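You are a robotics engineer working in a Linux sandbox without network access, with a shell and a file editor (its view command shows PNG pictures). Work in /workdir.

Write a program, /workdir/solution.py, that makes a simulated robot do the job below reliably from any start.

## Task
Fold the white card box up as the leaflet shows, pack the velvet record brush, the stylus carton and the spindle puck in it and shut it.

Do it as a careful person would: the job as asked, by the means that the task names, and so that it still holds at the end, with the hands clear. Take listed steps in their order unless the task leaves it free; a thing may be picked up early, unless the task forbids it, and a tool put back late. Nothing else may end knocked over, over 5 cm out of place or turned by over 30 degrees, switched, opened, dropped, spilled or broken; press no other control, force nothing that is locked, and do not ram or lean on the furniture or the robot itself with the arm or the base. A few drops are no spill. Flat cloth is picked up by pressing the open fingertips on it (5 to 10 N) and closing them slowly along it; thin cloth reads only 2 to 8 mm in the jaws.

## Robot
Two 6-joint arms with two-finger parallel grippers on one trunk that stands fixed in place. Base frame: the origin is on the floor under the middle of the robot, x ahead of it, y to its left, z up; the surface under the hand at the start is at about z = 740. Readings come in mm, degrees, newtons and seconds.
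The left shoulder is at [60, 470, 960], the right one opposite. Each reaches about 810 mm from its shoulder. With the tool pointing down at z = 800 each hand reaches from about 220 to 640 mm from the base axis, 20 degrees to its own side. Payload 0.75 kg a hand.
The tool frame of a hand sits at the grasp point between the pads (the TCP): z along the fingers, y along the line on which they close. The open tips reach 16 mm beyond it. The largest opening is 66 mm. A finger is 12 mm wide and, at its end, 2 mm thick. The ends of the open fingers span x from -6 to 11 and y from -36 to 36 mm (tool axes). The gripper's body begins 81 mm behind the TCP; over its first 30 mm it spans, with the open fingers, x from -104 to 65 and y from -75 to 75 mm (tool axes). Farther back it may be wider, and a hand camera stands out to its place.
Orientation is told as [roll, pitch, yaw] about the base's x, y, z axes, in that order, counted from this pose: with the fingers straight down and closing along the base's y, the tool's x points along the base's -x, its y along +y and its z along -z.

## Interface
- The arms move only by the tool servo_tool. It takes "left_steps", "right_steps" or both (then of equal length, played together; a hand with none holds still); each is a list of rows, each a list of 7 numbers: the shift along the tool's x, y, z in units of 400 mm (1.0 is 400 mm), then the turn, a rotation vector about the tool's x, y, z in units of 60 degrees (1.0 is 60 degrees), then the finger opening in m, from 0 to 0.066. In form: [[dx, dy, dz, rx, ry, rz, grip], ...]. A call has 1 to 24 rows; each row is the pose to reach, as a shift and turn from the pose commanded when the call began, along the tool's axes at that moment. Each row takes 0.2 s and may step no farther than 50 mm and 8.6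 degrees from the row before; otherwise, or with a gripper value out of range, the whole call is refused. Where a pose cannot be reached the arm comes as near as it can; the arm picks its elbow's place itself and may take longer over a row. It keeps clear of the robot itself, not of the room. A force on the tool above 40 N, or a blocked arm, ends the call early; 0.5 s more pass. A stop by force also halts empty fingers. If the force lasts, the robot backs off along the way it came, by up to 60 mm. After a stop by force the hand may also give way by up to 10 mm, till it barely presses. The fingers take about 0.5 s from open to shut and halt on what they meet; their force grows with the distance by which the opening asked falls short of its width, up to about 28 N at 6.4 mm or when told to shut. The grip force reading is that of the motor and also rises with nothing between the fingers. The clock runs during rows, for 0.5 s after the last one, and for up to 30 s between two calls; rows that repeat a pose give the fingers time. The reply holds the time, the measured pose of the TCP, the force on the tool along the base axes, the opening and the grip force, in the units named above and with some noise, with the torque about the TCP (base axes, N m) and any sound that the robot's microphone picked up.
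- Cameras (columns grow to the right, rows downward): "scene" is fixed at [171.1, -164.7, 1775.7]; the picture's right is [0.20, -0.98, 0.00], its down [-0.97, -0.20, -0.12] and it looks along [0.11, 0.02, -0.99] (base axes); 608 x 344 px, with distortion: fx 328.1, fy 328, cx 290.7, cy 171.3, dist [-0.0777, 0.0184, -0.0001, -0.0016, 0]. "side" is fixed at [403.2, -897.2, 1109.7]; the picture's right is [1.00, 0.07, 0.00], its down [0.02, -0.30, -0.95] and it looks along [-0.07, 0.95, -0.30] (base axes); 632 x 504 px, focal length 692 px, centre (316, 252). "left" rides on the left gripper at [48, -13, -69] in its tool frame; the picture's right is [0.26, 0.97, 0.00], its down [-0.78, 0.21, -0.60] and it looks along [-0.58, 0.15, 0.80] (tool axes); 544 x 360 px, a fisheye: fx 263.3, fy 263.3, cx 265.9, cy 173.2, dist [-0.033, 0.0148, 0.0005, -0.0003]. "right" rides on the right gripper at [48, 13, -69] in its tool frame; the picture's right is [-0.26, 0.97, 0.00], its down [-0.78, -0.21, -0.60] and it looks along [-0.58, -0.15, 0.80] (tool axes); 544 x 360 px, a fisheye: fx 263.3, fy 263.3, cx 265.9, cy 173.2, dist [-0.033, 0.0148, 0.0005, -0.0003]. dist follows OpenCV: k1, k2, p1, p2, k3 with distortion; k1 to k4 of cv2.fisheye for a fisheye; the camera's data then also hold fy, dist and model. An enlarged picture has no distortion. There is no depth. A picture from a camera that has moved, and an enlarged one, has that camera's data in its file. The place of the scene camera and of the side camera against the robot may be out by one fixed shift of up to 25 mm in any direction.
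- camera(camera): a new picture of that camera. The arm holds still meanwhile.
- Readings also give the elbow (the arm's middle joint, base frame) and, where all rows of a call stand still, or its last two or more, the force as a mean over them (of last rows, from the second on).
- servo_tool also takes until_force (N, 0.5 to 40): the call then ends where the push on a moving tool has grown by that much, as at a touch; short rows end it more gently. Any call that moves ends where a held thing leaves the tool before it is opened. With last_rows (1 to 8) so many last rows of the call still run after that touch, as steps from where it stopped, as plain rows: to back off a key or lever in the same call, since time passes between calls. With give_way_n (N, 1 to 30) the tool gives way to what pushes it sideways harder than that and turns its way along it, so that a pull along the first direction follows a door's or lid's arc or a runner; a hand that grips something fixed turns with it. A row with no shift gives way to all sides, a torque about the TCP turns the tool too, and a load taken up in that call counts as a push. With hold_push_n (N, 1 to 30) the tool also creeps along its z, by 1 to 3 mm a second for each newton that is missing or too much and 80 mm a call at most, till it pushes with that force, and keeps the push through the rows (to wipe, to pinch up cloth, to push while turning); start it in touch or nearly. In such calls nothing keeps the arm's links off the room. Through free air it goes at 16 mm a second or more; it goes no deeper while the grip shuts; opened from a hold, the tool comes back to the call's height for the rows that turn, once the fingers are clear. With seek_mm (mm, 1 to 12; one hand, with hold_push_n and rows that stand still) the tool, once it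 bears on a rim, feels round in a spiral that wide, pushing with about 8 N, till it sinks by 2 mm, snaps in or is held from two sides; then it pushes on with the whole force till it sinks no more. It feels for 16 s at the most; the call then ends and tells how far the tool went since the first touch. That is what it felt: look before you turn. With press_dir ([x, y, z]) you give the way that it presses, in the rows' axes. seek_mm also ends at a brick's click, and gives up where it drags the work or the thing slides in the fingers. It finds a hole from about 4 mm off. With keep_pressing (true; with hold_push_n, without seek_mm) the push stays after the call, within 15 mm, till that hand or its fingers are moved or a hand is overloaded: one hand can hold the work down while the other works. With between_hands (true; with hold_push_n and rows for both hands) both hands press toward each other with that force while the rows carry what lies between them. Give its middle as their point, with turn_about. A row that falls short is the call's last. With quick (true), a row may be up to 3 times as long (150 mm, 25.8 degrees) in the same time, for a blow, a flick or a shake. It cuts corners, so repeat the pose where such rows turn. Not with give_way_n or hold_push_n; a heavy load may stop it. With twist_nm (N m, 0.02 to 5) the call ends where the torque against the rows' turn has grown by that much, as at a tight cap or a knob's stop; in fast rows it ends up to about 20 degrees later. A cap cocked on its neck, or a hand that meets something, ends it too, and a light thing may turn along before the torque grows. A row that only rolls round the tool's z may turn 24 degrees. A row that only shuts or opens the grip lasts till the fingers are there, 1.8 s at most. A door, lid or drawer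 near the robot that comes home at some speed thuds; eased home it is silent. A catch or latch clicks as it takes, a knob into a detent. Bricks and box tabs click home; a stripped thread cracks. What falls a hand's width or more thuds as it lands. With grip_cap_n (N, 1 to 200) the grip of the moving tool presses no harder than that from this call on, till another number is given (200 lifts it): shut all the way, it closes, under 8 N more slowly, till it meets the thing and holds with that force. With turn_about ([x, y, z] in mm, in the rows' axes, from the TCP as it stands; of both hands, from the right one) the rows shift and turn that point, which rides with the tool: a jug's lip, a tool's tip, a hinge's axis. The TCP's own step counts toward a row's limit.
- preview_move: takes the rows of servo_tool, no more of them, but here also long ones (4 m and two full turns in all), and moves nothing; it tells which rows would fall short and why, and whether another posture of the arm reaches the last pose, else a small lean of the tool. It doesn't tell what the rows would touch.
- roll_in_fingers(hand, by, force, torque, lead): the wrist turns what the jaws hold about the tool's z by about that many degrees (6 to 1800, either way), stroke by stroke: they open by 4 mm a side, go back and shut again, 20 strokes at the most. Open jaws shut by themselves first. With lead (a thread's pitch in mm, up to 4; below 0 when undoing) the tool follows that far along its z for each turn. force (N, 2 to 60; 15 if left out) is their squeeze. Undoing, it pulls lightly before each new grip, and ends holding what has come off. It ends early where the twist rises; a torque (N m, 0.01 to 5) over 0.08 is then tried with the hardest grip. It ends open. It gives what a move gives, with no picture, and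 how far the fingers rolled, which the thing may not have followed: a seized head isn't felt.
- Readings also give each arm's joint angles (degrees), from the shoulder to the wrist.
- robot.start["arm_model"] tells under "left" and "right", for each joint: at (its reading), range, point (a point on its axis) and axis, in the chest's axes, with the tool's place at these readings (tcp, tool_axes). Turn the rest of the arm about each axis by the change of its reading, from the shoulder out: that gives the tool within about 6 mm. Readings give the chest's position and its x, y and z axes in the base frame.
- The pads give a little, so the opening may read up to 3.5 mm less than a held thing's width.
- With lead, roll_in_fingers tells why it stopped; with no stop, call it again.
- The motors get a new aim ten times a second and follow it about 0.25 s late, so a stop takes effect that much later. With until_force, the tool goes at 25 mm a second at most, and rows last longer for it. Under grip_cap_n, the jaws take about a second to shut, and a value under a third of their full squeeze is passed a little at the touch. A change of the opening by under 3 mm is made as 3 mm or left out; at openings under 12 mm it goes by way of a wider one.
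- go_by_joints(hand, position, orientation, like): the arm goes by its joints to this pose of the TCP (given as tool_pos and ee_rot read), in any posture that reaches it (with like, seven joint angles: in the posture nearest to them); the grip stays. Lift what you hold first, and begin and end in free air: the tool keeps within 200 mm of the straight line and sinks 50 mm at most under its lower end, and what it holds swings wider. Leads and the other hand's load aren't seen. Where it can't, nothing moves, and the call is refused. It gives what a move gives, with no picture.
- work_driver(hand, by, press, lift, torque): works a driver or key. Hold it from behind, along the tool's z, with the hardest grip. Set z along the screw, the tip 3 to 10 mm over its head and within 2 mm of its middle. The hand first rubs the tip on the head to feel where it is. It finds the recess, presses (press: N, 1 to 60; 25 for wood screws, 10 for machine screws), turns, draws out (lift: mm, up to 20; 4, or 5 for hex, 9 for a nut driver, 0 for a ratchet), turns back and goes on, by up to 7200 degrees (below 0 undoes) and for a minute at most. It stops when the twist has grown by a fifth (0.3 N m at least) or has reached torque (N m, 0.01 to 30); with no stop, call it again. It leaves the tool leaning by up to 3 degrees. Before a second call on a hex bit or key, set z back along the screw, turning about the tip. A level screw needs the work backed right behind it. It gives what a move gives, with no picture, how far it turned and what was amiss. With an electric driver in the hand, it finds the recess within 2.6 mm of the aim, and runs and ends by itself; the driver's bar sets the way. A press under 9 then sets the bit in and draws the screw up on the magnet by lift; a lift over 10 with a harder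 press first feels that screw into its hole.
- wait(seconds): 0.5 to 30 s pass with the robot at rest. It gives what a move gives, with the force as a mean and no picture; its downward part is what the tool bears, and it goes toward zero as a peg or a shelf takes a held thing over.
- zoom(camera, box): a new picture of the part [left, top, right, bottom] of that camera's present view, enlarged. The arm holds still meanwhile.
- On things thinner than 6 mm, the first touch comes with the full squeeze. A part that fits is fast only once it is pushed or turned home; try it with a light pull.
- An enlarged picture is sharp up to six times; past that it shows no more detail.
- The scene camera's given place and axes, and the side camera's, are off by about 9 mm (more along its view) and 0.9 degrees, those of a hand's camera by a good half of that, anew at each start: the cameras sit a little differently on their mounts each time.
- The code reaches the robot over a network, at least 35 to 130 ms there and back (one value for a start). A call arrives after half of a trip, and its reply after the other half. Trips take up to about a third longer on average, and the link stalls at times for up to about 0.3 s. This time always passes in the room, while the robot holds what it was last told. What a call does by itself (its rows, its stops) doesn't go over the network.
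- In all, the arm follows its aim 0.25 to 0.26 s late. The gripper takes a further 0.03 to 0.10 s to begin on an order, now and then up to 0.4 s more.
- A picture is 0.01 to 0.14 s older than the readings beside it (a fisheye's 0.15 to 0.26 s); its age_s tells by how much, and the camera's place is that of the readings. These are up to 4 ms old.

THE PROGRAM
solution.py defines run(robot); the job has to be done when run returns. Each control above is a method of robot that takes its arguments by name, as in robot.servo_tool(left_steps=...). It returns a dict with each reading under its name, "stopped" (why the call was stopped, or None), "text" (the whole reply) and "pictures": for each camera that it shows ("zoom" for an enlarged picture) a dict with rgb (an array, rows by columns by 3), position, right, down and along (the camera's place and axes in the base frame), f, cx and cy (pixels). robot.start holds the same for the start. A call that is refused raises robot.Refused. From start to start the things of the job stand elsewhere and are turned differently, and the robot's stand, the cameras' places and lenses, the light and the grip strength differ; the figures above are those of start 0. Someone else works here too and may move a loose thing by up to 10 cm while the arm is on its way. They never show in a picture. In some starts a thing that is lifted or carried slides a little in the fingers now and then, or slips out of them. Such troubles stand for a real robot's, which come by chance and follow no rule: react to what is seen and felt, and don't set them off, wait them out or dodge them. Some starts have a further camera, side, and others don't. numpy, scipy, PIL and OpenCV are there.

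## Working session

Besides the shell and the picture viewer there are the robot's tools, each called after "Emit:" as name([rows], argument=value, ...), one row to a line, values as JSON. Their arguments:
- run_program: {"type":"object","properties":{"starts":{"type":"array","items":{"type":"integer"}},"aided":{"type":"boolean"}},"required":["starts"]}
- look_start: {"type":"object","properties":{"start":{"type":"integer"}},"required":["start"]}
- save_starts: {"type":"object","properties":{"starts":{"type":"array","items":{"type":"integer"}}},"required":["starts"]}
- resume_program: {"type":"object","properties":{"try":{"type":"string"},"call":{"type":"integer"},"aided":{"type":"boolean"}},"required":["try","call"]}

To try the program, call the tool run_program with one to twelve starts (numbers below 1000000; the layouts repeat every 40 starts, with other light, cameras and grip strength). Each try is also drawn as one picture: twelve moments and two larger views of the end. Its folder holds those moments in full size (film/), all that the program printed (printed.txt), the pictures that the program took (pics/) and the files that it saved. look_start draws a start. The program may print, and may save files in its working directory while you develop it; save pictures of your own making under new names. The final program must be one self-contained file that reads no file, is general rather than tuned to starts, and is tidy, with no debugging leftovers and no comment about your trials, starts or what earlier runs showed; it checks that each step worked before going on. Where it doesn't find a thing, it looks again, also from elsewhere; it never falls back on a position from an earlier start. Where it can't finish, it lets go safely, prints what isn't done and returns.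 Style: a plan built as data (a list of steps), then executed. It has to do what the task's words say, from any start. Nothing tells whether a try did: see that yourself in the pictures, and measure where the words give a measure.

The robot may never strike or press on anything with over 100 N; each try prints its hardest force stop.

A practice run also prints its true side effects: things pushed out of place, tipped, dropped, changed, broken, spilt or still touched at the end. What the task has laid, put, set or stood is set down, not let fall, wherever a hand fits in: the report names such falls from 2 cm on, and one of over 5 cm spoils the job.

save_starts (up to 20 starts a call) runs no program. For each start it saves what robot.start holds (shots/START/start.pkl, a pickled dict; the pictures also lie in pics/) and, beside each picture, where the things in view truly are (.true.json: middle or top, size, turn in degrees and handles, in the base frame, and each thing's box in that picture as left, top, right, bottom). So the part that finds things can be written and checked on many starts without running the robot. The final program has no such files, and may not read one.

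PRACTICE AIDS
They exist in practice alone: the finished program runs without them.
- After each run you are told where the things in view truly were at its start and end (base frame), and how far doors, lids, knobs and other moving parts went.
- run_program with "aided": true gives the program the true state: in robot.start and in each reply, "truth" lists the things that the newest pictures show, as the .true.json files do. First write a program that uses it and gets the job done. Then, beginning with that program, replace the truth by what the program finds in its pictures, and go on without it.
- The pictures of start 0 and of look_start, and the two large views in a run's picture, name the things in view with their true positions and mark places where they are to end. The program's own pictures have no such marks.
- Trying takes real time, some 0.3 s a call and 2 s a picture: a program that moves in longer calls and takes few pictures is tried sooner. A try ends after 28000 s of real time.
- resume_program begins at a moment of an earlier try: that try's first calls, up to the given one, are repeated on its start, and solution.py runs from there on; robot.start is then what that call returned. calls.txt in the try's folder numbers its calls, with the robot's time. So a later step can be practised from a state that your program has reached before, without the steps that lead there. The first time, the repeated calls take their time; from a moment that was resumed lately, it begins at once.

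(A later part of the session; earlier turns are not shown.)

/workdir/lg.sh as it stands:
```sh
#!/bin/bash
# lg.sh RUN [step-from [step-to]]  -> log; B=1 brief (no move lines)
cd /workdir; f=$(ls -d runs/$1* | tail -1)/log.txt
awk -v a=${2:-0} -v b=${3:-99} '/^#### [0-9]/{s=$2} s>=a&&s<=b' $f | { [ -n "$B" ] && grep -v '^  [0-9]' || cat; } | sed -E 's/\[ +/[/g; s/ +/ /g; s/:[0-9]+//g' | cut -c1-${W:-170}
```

```bash
cd /workdir; for s in 0 2 9 12; do echo "== $s"; python3 dev/sm.py 078_start$s | grep -E "While|FAIL|!!|broke|ALL DONE" | cut -c1-220; done; W=190 ./lg.sh 078_start9 10 11 | head -60
```

```text
== 0
== 2
3@45 g:carton,0,0,0 g:brush,0,0,0 | 4@72 slide 10>10 61>28 93>50 137>70 156>92 | 5@144 38>14 66>30 93>47 137>70 144>85 148>92 | 6@213 slide 97>48 160>89 | 7@252 95>46 158>88 | 8@275 [RBEest-24] [RBEest-24] 96>47 168>93 |
== 9
3@45 g:brush,0,-15,0 g:carton,0,0,0 | 4@71 slide 35>13 66>32 slip 90>47 136>70 slip 158>93 | 5@152 slide 38>14 68>32 97>48 137>71 149>90 | 6@226 slide 95>47 159>88 | 7@263 96>47 160>89 | 8@286 93>46 168>93 | 9@309 92>46 
== 12
#### 10 fold the inner wall call 332 t=772.2
 334 travel<watch l [7.3 311.3 245.7] e [0.3 1.4 0.7] F [3 -1 -3] o66.0/0.1 
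 335 travel<hover r [-5.4 -170.5 94.4] e [-0.4 0.4 -0.6] F [1 -1 -6] o66.0/0.0 
* 337 look<approach r+l ok 359/395 at [405.1 6.8 1.3] d[-3.9 1.8 0.3]
 338 travel<press r [-6.3 -138.1 8.9] e [-1.3 -0.2 -0.1] F [1 2 4] o66.0/0.1 
 339 press<set_on r [-6.2 -138.9 3.1] e [-1.2 -1. 0.1] F [4 5 24] o65.6/0.0 
 340 stroke<do r [-5.8 -140.1 2.9] e [0.3 -1.2 -0.2] F [-9 -16 26] o64.0/8.4 
 341 stroke<do r [-5.3 -139.3 4.2] e [0.9 -0.4 0.5] F [-3 -8 19] o45.6/0.0 
 342 come_off<do r [-4.3 -136.5 4.2] e [1.9 2.4 0.5] F [9 13 12] o65.0/0.0 box=(410,8,742,1,0)
 343 come_off<do r [-4.9 -137.4 10.8] e [1.2 1.5 -0.9] F [9 9 -5] o66.0/0.1 
 344 travel<hover r [-6.1 -171.6 94.3] e [0.1 0.3 -0.7] F [0 0 -6] o66.0/0.1 
* 346 look<do l+r ok 353/390 at [405.6 7.9 1.2] d[-3.4 0.9 0.2] WT=-1(+1~2.6) IW=2(-2~3.0)
 347 travel<watch l [6.4 311.3 244.9] e [-0.2 1.3 -0.1] F [6 -3 0] o66.0/0.0 
 348 travel<hover r [-4. -170.2 96.4] e [1. 0.7 1.4] F [9 8 -3] o66.0/0.1 
 349 travel<press r [-4.3 -137.6 10.5] e [0.7 0.3 1.5] F [1 2 4] o66.0/0.1 
 350 press<set_on r [-4.4 -139.1 3.1] e [0.6 -1.2 0.1] F [5 5 21] o65.2/0.0 
 351 stroke<do r [-4.5 -141. 3. ] e [-0.1 -1.9 0. ] F [0 -7 19] o52.8/9.4 box=(409,6,742,1,0)
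 352 stroke<do r [-4. -140.8 4.5] e [0.4 -1.7 0.8] F [-7 -12 22] o51.6/7.4 WT=8.3 IW=25.8
 353 come_off<do r [-3. -138.7 4.2] e [1.4 0.4 0.5] F [9 11 11] o64.8/0.1 box=(410,9,742,1,0) WT=0.1 IW=7.0
 354 come_off<do r [-4.8 -137.5 11.8] e [-0.4 1.6 0.1] F [9 9 -6] o65.6/0.0 
 355 travel<hover r [-5.7 -172.2 93.6] e [-1.3 -0.1 -1.4] F [-1 1 -6] o65.6/0.0 
* 357 look<do l+r ok 355/394 at [405. 9.9 1.1] d[-4. 0.9 0.1] WT=-3(+3~2.6) IW=10(-3~3.0)
#### 11 roll the front wall over the ears call 357 t=818.8
 358 travel<watch r [-5.9 -268.9 150.2] e [-0.7 1. 0.2] F [10 7 -3] o65.6/0.1 
 360 travel<hover l [0.1 39.6 118.2] e [0.1 -0.4 -1.8] F [-7 6 2] o66.0/0.1 
* 362 look<approach l+r ok 367/394 at [405.3 10.4 1. ] d[-3.7 1.4 0. ] WT=-3(+3~2.6) IW=10(-3~2.9)
 363 travel<press l [-2.2 39.8 7.9] e [-2.2 -0.2 -1.1] F [-6 5 5] o0.0/25.5 
 364 press<hold_down l [-0.3 38.3 3.2] e [-0.3 -1.7 0.2] F [4 -3 22] o0.0/26.1 
* 365 look<do r ok 208/237 at [406.4 9.5 1. ] d[-3.6 1.5 0. ] WT=-3(+3~2.6) IW=10(-3~3.0)
 366 travel<lift r [0.3 -203.6 6.1] e [0.3 0.3 0.1] F [-4 -2 5] o0.0/26.0 
 368 lift<do r [2.4 -80.3 75.7] e [2.4 -2. 0.9] F [-9 -13 2] o0.0/26.4 FW=51.3 WT=15.0 IW=80.9
 369 lift<do r [1.6 -77.8 75.6] e [1.6 0.4 0.8] F [11 10 -3] o50.4/0.5 FW=33.3 WT=7.5 IW=58.7
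 370 roll_over<do r [1.2 -52.1 24. ] e [1.2 -1.1 -0. ] F [1 -2 6] o34.6/0.7 FW=26.5 WT=12.0 RFE=88.9 IW=149.8
 371 roll_over<do r [-0.7 -62.4 14.2] e [-0.7 -0.4 0.2] F [-9 -12 2] o20.6/0.1 FW=19.3 WT=3.9 RFE=88.0 IW=79.1
 372 roll_over<do r [-1. -75.4 13.9] e [-1. 7.9 -1.1] F [9 11 -5] o0.0/25.4 
 373 roll_over<do r [-0.1 -84.3 15.4] e [-0.1 -1. 0.4] F [11 12 -5] o0.0/26.2 
 374 roll_over<do r [0.2 -84.1 14.7] e [0.2 -0.8 -0.3] F [-10 -13 1] o0.0/25.7 
 375 roll_over<do r [0.4 -83. 15.3] e [0.4 0.3 0.3] F [11 12 -4] o0.0/25.7 
 376 roll_over<do r [0.3 -83.8 14.8] e [0.3 -0.5 -0.2] F [-10 -13 2] o0.0/25.9 
 377 roll_over<do r [0.1 -83.4 14.7] e [0.1 -0.1 -0.3] F [11 12 -5] o0.0/25.1 
 378 roll_over<do r [-0.1 -83.2 15.3] e [-0.1 0.1 0.3] F [-10 -11 2] o0.0/26.1 
 379 roll_over<do r [-0.2 -89.1 15.5] e [-0.2 0.9 0.5] F [11 13 -5] o29.8/0.1 
 380 roll_over<do r [0.5 -90.7 94.9] e [0.5 -0.7 -0.1] F [0 -1 -6] o29.8/0.0 
 381 let_go<do l [-1.5 39.6 29. ] e [-0.1 0.3 0.8] F [7 -6 -6] o0.0/26.0 
While trying to roll the front wall over the ears: the tabs have not clicked home
 382 withdraw<recover l [-1.7 56.3 99.9] e [-0.2 0.7 -0.1] F [1 -1 -5] o0.0/26.2 
 383 withdraw<recover r [2.7 -76.6 100.4] e [1.4 -0.5 0.4] F [1 2 -6] o41.8/0.0 
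 384 travel<watch l [4.9 309.5 243.7] e [-0.6 -0.5 -1.3] F [9 -4 0] o66.0/0.1 
 386 travel<watch r [-3.6 -269.9 148.9] e [1.2 0.1 -1.1] F [10 7 -1] o66.0/0.1 
* 388 look<look_again l+r ok 578/661 at [406.5 9.7 1.4] d[-3.5 1.7 0.4] FW=15(+5~0.6) WT=39(-35~2.6) IW=47(+32~2.5)
 390 travel<hover l [-0. 40.4 119.9] e [-0. 0.4 -0.1] F [-5 7 2] o66.0/0.0 
* 392 look<approach l+r ok 403/448 at [406.7 9.6 1.3] d[-3.3 1.6 0.3] FW=15(+5~0.5) WT=38(-34~2.5) IW=48(+31~2.4)
 393 travel<press l [-1. 40.1 7.5] e [-1. 0.1 -1.5] F [-6 5 5] o0.0/25.2 
 394 press<hold_down l [-0.7 39.6 3.1] e [-0.7 -0.4 0.1] F [3 -2 22] o0.0/24.3 
* 395 look<do r ok 251/300 at [406.7 9.3 1.4] d[-3.3 1.3 0.4] FW=15(+4~0.7) WT=37(-33~2.5) IW=49(+30~2.4)
 396 travel<push_up r [0.3 -165.2 47.1] e [0.3 -0. -0.1] F [2 1 4] o66.0/0.1 
 397 push_up<do r [0.3 -90.5 40.3] e [0.3 -4.6 -3.1] F [-8 -10 4] o66.0/0.1 FW=79.5
 398 push_up<do r [0.9 -88. 43.9] e [0.9 -2.1 0.4] F [-10 -13 3] o46.8/0.4 FW=84.8 WT=6.6 RFE=89.1 IW=107.1
 399 roll_over<do r [0.2 -51.3 25.9] e [0.2 -0.3 1.9] F [3 3 5] o34.0/0.1 FW=89.6 WT=9.3 LS=87.6 IW=132.0 LFE=89.6
 400 roll_over<do r [0.2 -61.1 22.6] e [0.2 0.9 8.6] F [-13 -17 11] o22.6/12.1 FW=90.5 WT=25.2
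```

```bash
cd /workdir && wc -l src/*.py && cat src/i_fold.py
```

```text
    94 src/a_head.py
   384 src/b_arm.py
   150 src/c_box.py
   257 src/d_eye.py
   135 src/e_room.py
   295 src/f_job.py
   173 src/g_items.py
   179 src/h_station.py
   338 src/i_fold.py
   215 src/j_lid.py
    60 src/k_plan.py
  2280 total


# ---------------------------------------------------------------- folding with one hand

SET_SHARE = 0.63                    # how much of a further bend a crease keeps
PRESS = 20.0


def rim_in_hand(length, angle, inset, roll):
    """Where a panel's rim lies from the inner finger's end: across the jaws and up along them."""
    rim = np.array([length * cosd(angle) + inset, length * sind(angle) - CARD / 2])
    return rim @ [cosd(roll), sind(roll)], rim @ [-sind(roll), cosd(roll)]


def span_at(length, angle, inset, roll):
    """The span at which the outer finger holds a panel at this angle."""
    if angle - roll > 90:
        return (CARD / 2 * (1 + cosd(angle)) + inset * sind(angle)) / sind(angle - roll)
    across, up = rim_in_hand(length, angle, inset, roll)
    return across + CARD / 2 * sind(angle - roll) - 0.07 * max(up, 0)


@dataclass
class Pinch(Step):
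    """Fold a panel up stroke by stroke, far beyond the angle at which it is to rest.

    The inner finger holds the card down beside the crease. The outer one sticks to the panel's rim
    and takes it along while the hand rolls over the inner finger's end.
    """
    name: str
    rest: float                     # the least angle at which it is to rest
    bend: float                     # how far a stroke bends it at the most
    squeeze: float = None           # how far a last squeeze bends it, where the strokes are not enough
    deep: float = 44.0              # how far from the crease the inner finger stands for that
    flip: int = 1
    along: float = 0.0
    station: tuple = MAIN_STATION
    hand = "left"
    inset = 40.0

    @property
    def title(self):
        return f"fold the {self.name}"

    @property
    def length(self):
        return PANELS[self.name].length

    @property
    def ranges(self):
        return [{self.name: (0, 104)}] + [{ear: (-44, 8)} for ear in carried_by(self.name)[1:]]

    def angle(self, box):
        return max(box.angle[self.name], 0)

    def aim(self, crease, inset, z, roll, span, **rest):
        axes = crease.axes @ Ry(-roll) @ Rz(-90 * self.flip) @ DOWN
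        return Aim(crease(-inset, self.along, z), axes, span, -self.flip, **rest)

    def poses(self, box):
        crease = box.crease(self.name)
        stages = [(4, 1.5, -2.7, WIDE), (4, 60, 0, WIDE), (4, 1.5, 30, WIDE)] + [(self.deep, 1.5, 45, 16)] * (self.bend > 90)
        return [(self.hand, self.aim(crease, *stage)) for stage in stages]

    def done(self, job):
        return self.angle(job.box) >= job.enough(self.name, self.rest)

    def do(self, job):
        hand, more = self.hand, 0.0
        for _ in range(9):
            bring(job, self)
            job.watch(other(hand))
            job.approach(hand, self.aim(job.box.crease(self.name), min(self.inset, 20), 0, 0, WIDE), other(hand))
            squeezing, last = self.squeeze and self.angle(job.box) > 68, False
            try:
                if squeezing:
                    last = self.press_over(job, min(self.squeeze + more, self.squeeze + 6))
                else:
                    last = self.stroke(job, self.bend + more) and not self.squeeze
            except Trouble as trouble:
                print(f"A stroke on the {self.name} broke off: {trouble}")
            job.bends[self.name] += last
            for _ in range(3):
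                with suppress(Trouble):
                    self.come_off(job)
                    break
            job.hover(hand, job.arms[hand].aim)
            job.look(*HANDS, ranges=self.ranges[:None if squeezing else 1])
            if self.done(job):
                return
            more += last * min((self.rest + 2 - self.angle(job.box)) / SET_SHARE, 8)

    def set_on(self, job, deepest, roll):
        """Set the open hand astride the panel and press. Returns the crease as the hand has found it, and the inset."""
        angle, crease = self.angle(job.box), Box(job.box.place).crease(self.name)
        inset = min(WIDE - self.length * cosd(angle) - CARD / 2 * sind(angle) - 4.3, deepest)
        job.press(self.hand, self.aim(crease, inset, CARD / 2, roll, WIDE), PRESS)
        u, along, z = crease.local(job.arms[self.hand].aim.point)
        return crease.child((0, along - self.along, z), np.eye(3)), -u

    def come_off(self, job):
        """Open the fingers and roll them upright before the push ends: a rolled one may take the card along."""
        arm = job.arms[self.hand]
        level = self.aim(Box(job.box.place).crease(self.name), 0, 0, 0, WIDE)
        rolled = level.axes[:, 2] @ arm.aim.axes[:, 2] < cosd(10)
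        held = replace(arm.aim.seen_as(level), span=arm.opening, grip=None, push=-0.8 * PRESS * rolled * Z)
        opening = [replace(held, span=span) for span in np.arange(held.span, WIDE + 6, 6).clip(0, WIDE)]
        upright = replace(level, point=held.point, push=held.push)
        job.arms.move(self.hand, *opening, rest=0)
        job.arms.move(self.hand, opening[-1].toward(upright, 0.85), upright.moved(8 * Z, push=np.zeros(3)), grip_cap_n=200)
        arm.bias[:] = 0

    def stroke(self, job, goal):
        """Returns whether the stroke was to reach the goal."""
        arms, hand, length, start = job.arms, self.hand, self.length, self.angle(job.box)
        first, last, cap, short = (-2.7, 30, 10, 8) if start < 8 else (0, 45, 7, 5)
        crease, inset = self.set_on(job, self.inset, first)
        push, up = crease.axes @ [-4, 0, -PRESS], rim_in_hand(length, start, inset, first)[1]
        path = []
        for roll in np.linspace(first, last, int((last - first) / 2.9) + 1):
            angle = roll + np.degrees(np.arcsin(min((up + inset * sind(roll) + CARD / 2 * cosd(roll)) / length, 0.9999)))
            span = span_at(length, angle, inset, roll)
            path.append(self.aim(crease, inset, 1.2 * sind(roll), roll, span, grip=span - short,
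                                 push=push - 0.7 * cap * sind(roll) * Z))
            if angle > goal:
                break
        arms.move(hand, path[0], rest=3, grip_cap_n=cap)
        arms.move(hand, *path[1:], rest=0)
        if inset > 19 and goal > max(angle, 125) and span > span_at(length, goal - 6, inset, roll):
            spans = np.linspace(span, span_at(length, goal, inset, roll), int(span / 5) + 2)[1:]
            arms.move(hand, *(self.aim(crease, inset, 1.2 * sind(roll), roll, s, grip=s - 4, push=push) for s in spans),
                      rest=13, grip_cap_n=16)
            angle = goal
        return angle >= goal

    def press_over(self, job, goal):
        """Lean the outer finger on the upright panel and squeeze it down."""
        arms, hand = job.arms, self.hand
        crease, inset = self.set_on(job, self.deep, 0)

        def rolled(span, inward=2, **rest):
            return self.aim(crease, inset, 1.2 * sind(45), 45, span, push=crease.axes @ [-inward, 0, -PRESS], **rest)

        half_way, end = (span_at(self.length, angle, inset, 45) for angle in (136, goal))
        arms.move(hand, rolled(WIDE), swing=4)
        arms.move(hand, *map(rolled, np.linspace(WIDE, half_way, 8)[1:]), rest=2)
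        spans = end + 2 + (half_way - end - 2) * 0.75 ** np.arange(1, 12)
        arms.move(hand, *(rolled(span, 3, grip=end) for span in spans), grip_cap_n=20)
        arms.wait(9)
        return True


@dataclass
class Curl(Pinch):
    """Bend the front wall's far end up a little, so that a finger gets under it."""
    hand = "right"
    inset = 3.5
    ranges = [{"wall top": (0, 15), "inner wall": (0, 18)}]

    def angle(self, box):
        return max(box.angle["wall top"] + box.angle["inner wall"], 0)


# ---------------------------------------------------------------- folding with both hands

def hold_down(job, hand, where, force=16.0, flat=True):
    """Keep the box still with a fingertip at the aim that where(box) gives."""
    job.approach(hand, where(job.box), other(hand), height=120)
    job.press(hand, where(job.box), force, flat)


@dataclass
class Ear(Step):
    """Turn an ear in while the other hand holds the card down: first swept round, then squeezed against its side."""
    name: str
    rest: float                     # the least angle at which it is to rest
    bend: float
    station = MAIN_STATION

    def __post_init__(self):
        self.title, self.ranges = f"turn the {self.name} in", [{self.name: (-44, 104)}]
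        self.sx, self.sy = np.sign(PANELS[self.name].crease)
        self.hand = "left" if self.sy > 0 else "right"

    def holder(self, box):
        y, heading = (-115, 80) if self.sy > 0 else (45, -80)
        return fingertip(box.frame(0, y, CARD), box.frame.axes @ Rz(heading) @ Ry(-22) @ DOWN)

    def aim(self, box, angle, finger, radius=38.0, span=WIDE, squeezing=False):
        """The inner (1) or the outer finger (-1) on the ear's outside; squeezing, the outer one backs the side wall."""
        x, y = 87 - radius * sind(angle) + 1.5 * cosd(angle), 78.2 + radius * cosd(angle) + 1.5 * sind(angle)
        axes = box.frame.axes @ Rx(-20 * self.sy) @ Rz(90 * self.sy) @ DOWN
        return Aim(box.frame(self.sx * x, self.sy * y, 11), axes, span - x * squeezing, finger * self.sx * self.sy, 1)

    def poses(self, box):
        aims = [self.aim(box, -53, -1, 50), self.aim(box, 95, -1), self.aim(box, 20, 1, 42), self.aim(box, 125, 1),
                self.aim(box, self.bend, 1, span=88.5, squeezing=True)]
        return [(self.hand, aim) for aim in aims] + [(other(self.hand), self.holder(box))]

    def done(self, job):
        return job.box.angle[self.name] >= job.enough(self.name, self.rest)

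    def do(self, job):
        hand, bend = self.hand, self.bend
        job.watch(hand)
        hold_down(job, other(hand), self.holder)
        job.approach(hand, self.aim(job.box, 0, -1))
        for _ in range(5):
            start = job.box.angle[self.name]
            squeezed = start > 35
            if squeezed:
                self.squeeze(job, bend)
            else:
                self.sweep(job)
            job.bends[self.name] += squeezed
            job.hover(hand, job.arms[hand].aim)
            job.look(hand, ranges=[{self.name: (start - 8, 104)}])
            if self.done(job):
                break
            bend = min(bend + squeezed * (self.rest + 3 - job.box.angle[self.name]) / SET_SHARE, 170)
        job.let_go(other(hand))

    def sweep(self, job):
        box, start = job.box, min(job.box.angle[self.name], 0)
        job.travel(self.hand, self.aim(box, start - 22, -1, 50))
        job.arms.move(self.hand, *(self.aim(box, angle, -1) for angle in np.linspace(start, 95, 7)), step=8)
        job.arms.move(self.hand, *(self.aim(box, angle, -1) for angle in (70, 45, 22)), step=12)

    def squeeze(self, job, bend):
        arms, hand, box, start = job.arms, self.hand, job.box, job.box.angle[self.name]

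        def between(angle, side):
            return self.aim(box, angle, 1, span=side, squeezing=True)

        job.travel(hand, self.aim(box, start - 27, 1, 42))
        arms.settle(hand)
        arms.move(hand, *(self.aim(box, angle, 1) for angle in np.linspace(start, 125, 5)), step=8)
        arms.move(hand, *(between(125, side) for side in np.linspace(114, 90, 4)))
        arms.move(hand, *(between(angle, 88.5) for angle in np.linspace(125, bend, 6)[1:]), step=4, rest=10, grip_cap_n=14)
        arms.move(hand, *(between(angle, 90) for angle in (145, 130, 115, 100)),
                  self.aim(box, 85, 1), self.aim(box, 66, 1), step=10, grip_cap_n=200)


class FrontWall(Step):
    """Raise the front wall, roll its far end over the ears and squeeze it home until the tabs click."""

    title = "roll the front wall over the ears"
    station = MAIN_STATION
    ranges = [{"front wall": (0, 93), "wall top": (0, 90)}, {"inner wall": (0, 105), "wall top": (0, 90)}]
    HOME = {"front wall": 89.5, "wall top": 80, "inner wall": 99.5,
            **dict.fromkeys(("right side", "left side", "right front ear", "left front ear"), 89.5)}
    # wall, curl of its end, lean of the finger, its distance from the last crease
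    RISE = [(28, 30, 36, 34), (40, 32, 36, 24), (62, 20, 33, 14), (78, 20, 20, 14), (90, 22, 8, 14)]
    # the inner finger's y and z, span, curl, push; close to the creases at first, so that the first of them bends too
    ROLL = [(-71.3, 71.7, 50, 45, 9), (-65.9, 66.3, 46, 67, 9), (-62.5, 59.2, 42, 89, 9), (-61.3, 51.9, 38, 110, 9),
            (-60.8, 46.6, 30, 123, 8), (-53, 40, 33, 123, 5), (-46, 33, 42, 125, 3), (-51, 24, 34, 140, 3)]

    @staticmethod
    def holder(box):
        return fingertip(box.frame(0, 40, CARD), box.frame.axes @ Rx(-32) @ DOWN)

    @staticmethod
    def shovel(box, wall, curl, lean, radius=42):
        """The shut fingers behind the wall's curled end: under its rim as long as it lies flatter than the finger's back."""
        end = box.folded({"front wall": wall, "wall top": 0.3 * curl, "inner wall": 0.7 * curl}).panel("inner wall")
        face, point = 115 - lean, end(radius, 0, -CARD / 2)
        if wall + curl < face:
            point = end(52, 0, -CARD / 2) + (52 - radius) * box.frame.axes @ [0, cosd(face), -sind(face)]
        point = point - 1.3 * box.frame.axes[:, 1]
        return Aim(np.maximum(point, [-np.inf, -np.inf, TABLE + 3]), box.frame.axes @ Rx(lean) @ DOWN, finger=1)

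    @staticmethod
    def astride(box, y, z, span, lean=0, finger=1, **rest):
        return Aim(box.frame(0, y, z), box.frame.axes @ Rx(lean) @ DOWN, span, finger, **rest)

    def poses(self, box):
        aims = [self.shovel(box, 0, 10, 40).moved(-25 * Y), self.astride(box, -41, 54, 56), self.astride(box, -62, 14, 21, -6)]
        return [("right", aim) for aim in aims] + [("left", self.holder(box))]

    def done(self, job):
        angle = job.box.angle
        return angle["front wall"] > 83 and angle["wall top"] + angle["inner wall"] > 168

    def do(self, job):
        job.watch("right")
        hold_down(job, "left", self.holder, 22)
        job.look("right")
        if job.box.angle["wall top"] + job.box.angle["inner wall"] < 40:
            self.lift(job)
            self.roll_over(job, self.ROLL)
        else:
            self.push_up(job)
            self.roll_over(job, self.ROLL[-2:])
        job.let_go("left")
        if job.arms.heard.count("click") < 2:
            raise Trouble("the tabs have not clicked home")
        for name, angle in self.HOME.items():
            job.tracker.expect(name, angle, 0.2)
        job.locked.update(self.HOME)
        job.watch(*HANDS)
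        job.look(*HANDS)

    def lift(self, job):
        arms, box = job.arms, job.box
        curl = box.angle["wall top"] + box.angle["inner wall"]
        under = self.shovel(box, box.angle["front wall"], curl, 40)
        job.travel("right", under.moved(box.frame.axes @ [0, -12, 3]))
        arms.settle("right")
        rise = [(3, curl + 12, 40), (15, curl + 17, 35), *self.RISE]
        arms.move("right", under, *(self.shovel(box, *stage) for stage in rise), step=6)
        y, z = box.frame.local(arms["right"].aim.point)[1:]
        arms.move("right", *(self.astride(box, y, z, span, 8) for span in np.linspace(0, 50, 9)[1:]))

    def push_up(self, job):
        """Raise a wall whose end is bent well over: the outer finger behind it, the inner one above that end."""
        box, start = job.box, job.box.angle["front wall"]

        def behind(wall, lean=40, span=WIDE):
            y, z = box.frame.local(box.folded({"front wall": wall}).panel("front wall")(42, 0, -3.5))[1:]
            return self.astride(box, y, z, span, lean, -1)

        first = behind(min(start, 80)).moved(box.frame.axes @ [0, -10, 0])
        job.travel("right", first.moved(-50 * first.axes[:, 2]))
        job.arms.move("right", first, *map(behind, np.linspace(min(start, 80), 89, 5)), step=7)
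        job.arms.move("right", *(behind(89, *stage) for stage in ((35, 56), (28, 51), (15, 46), (4, 45))), step=4, swing=3)

    def roll_over(self, job, stages):
        arms, box = job.arms, job.box
        arms.move("right", *(self.astride(box, y, z, span, push=push * box.frame.axes @ [0, max(cosd(curl), 0.15), -sind(curl)])
                             for y, z, span, curl, push in stages), step=4)
        arms.move("right", self.astride(box, -56, 17, 28, -2), self.astride(box, -62, 14, 21, -6), step=4)
        arms.heard = ""
        arms.move("right", self.astride(box, -83.3, 15, 17, -6, -1, grip=0), rest=3, grip_cap_n=200)
        for lean in (6, -6) * 3:
            if arms.heard.count("click") < 2:
                arms.move("right", self.astride(box, -83.3, 15, arms["right"].opening, lean, -1, grip=0), swing=3, rest=2)
        arms.move("right", self.astride(box, -90, 15, 30, 0, -1), rest=3)
        arms.move("right", arms["right"].aim.moved(80 * Z))
```

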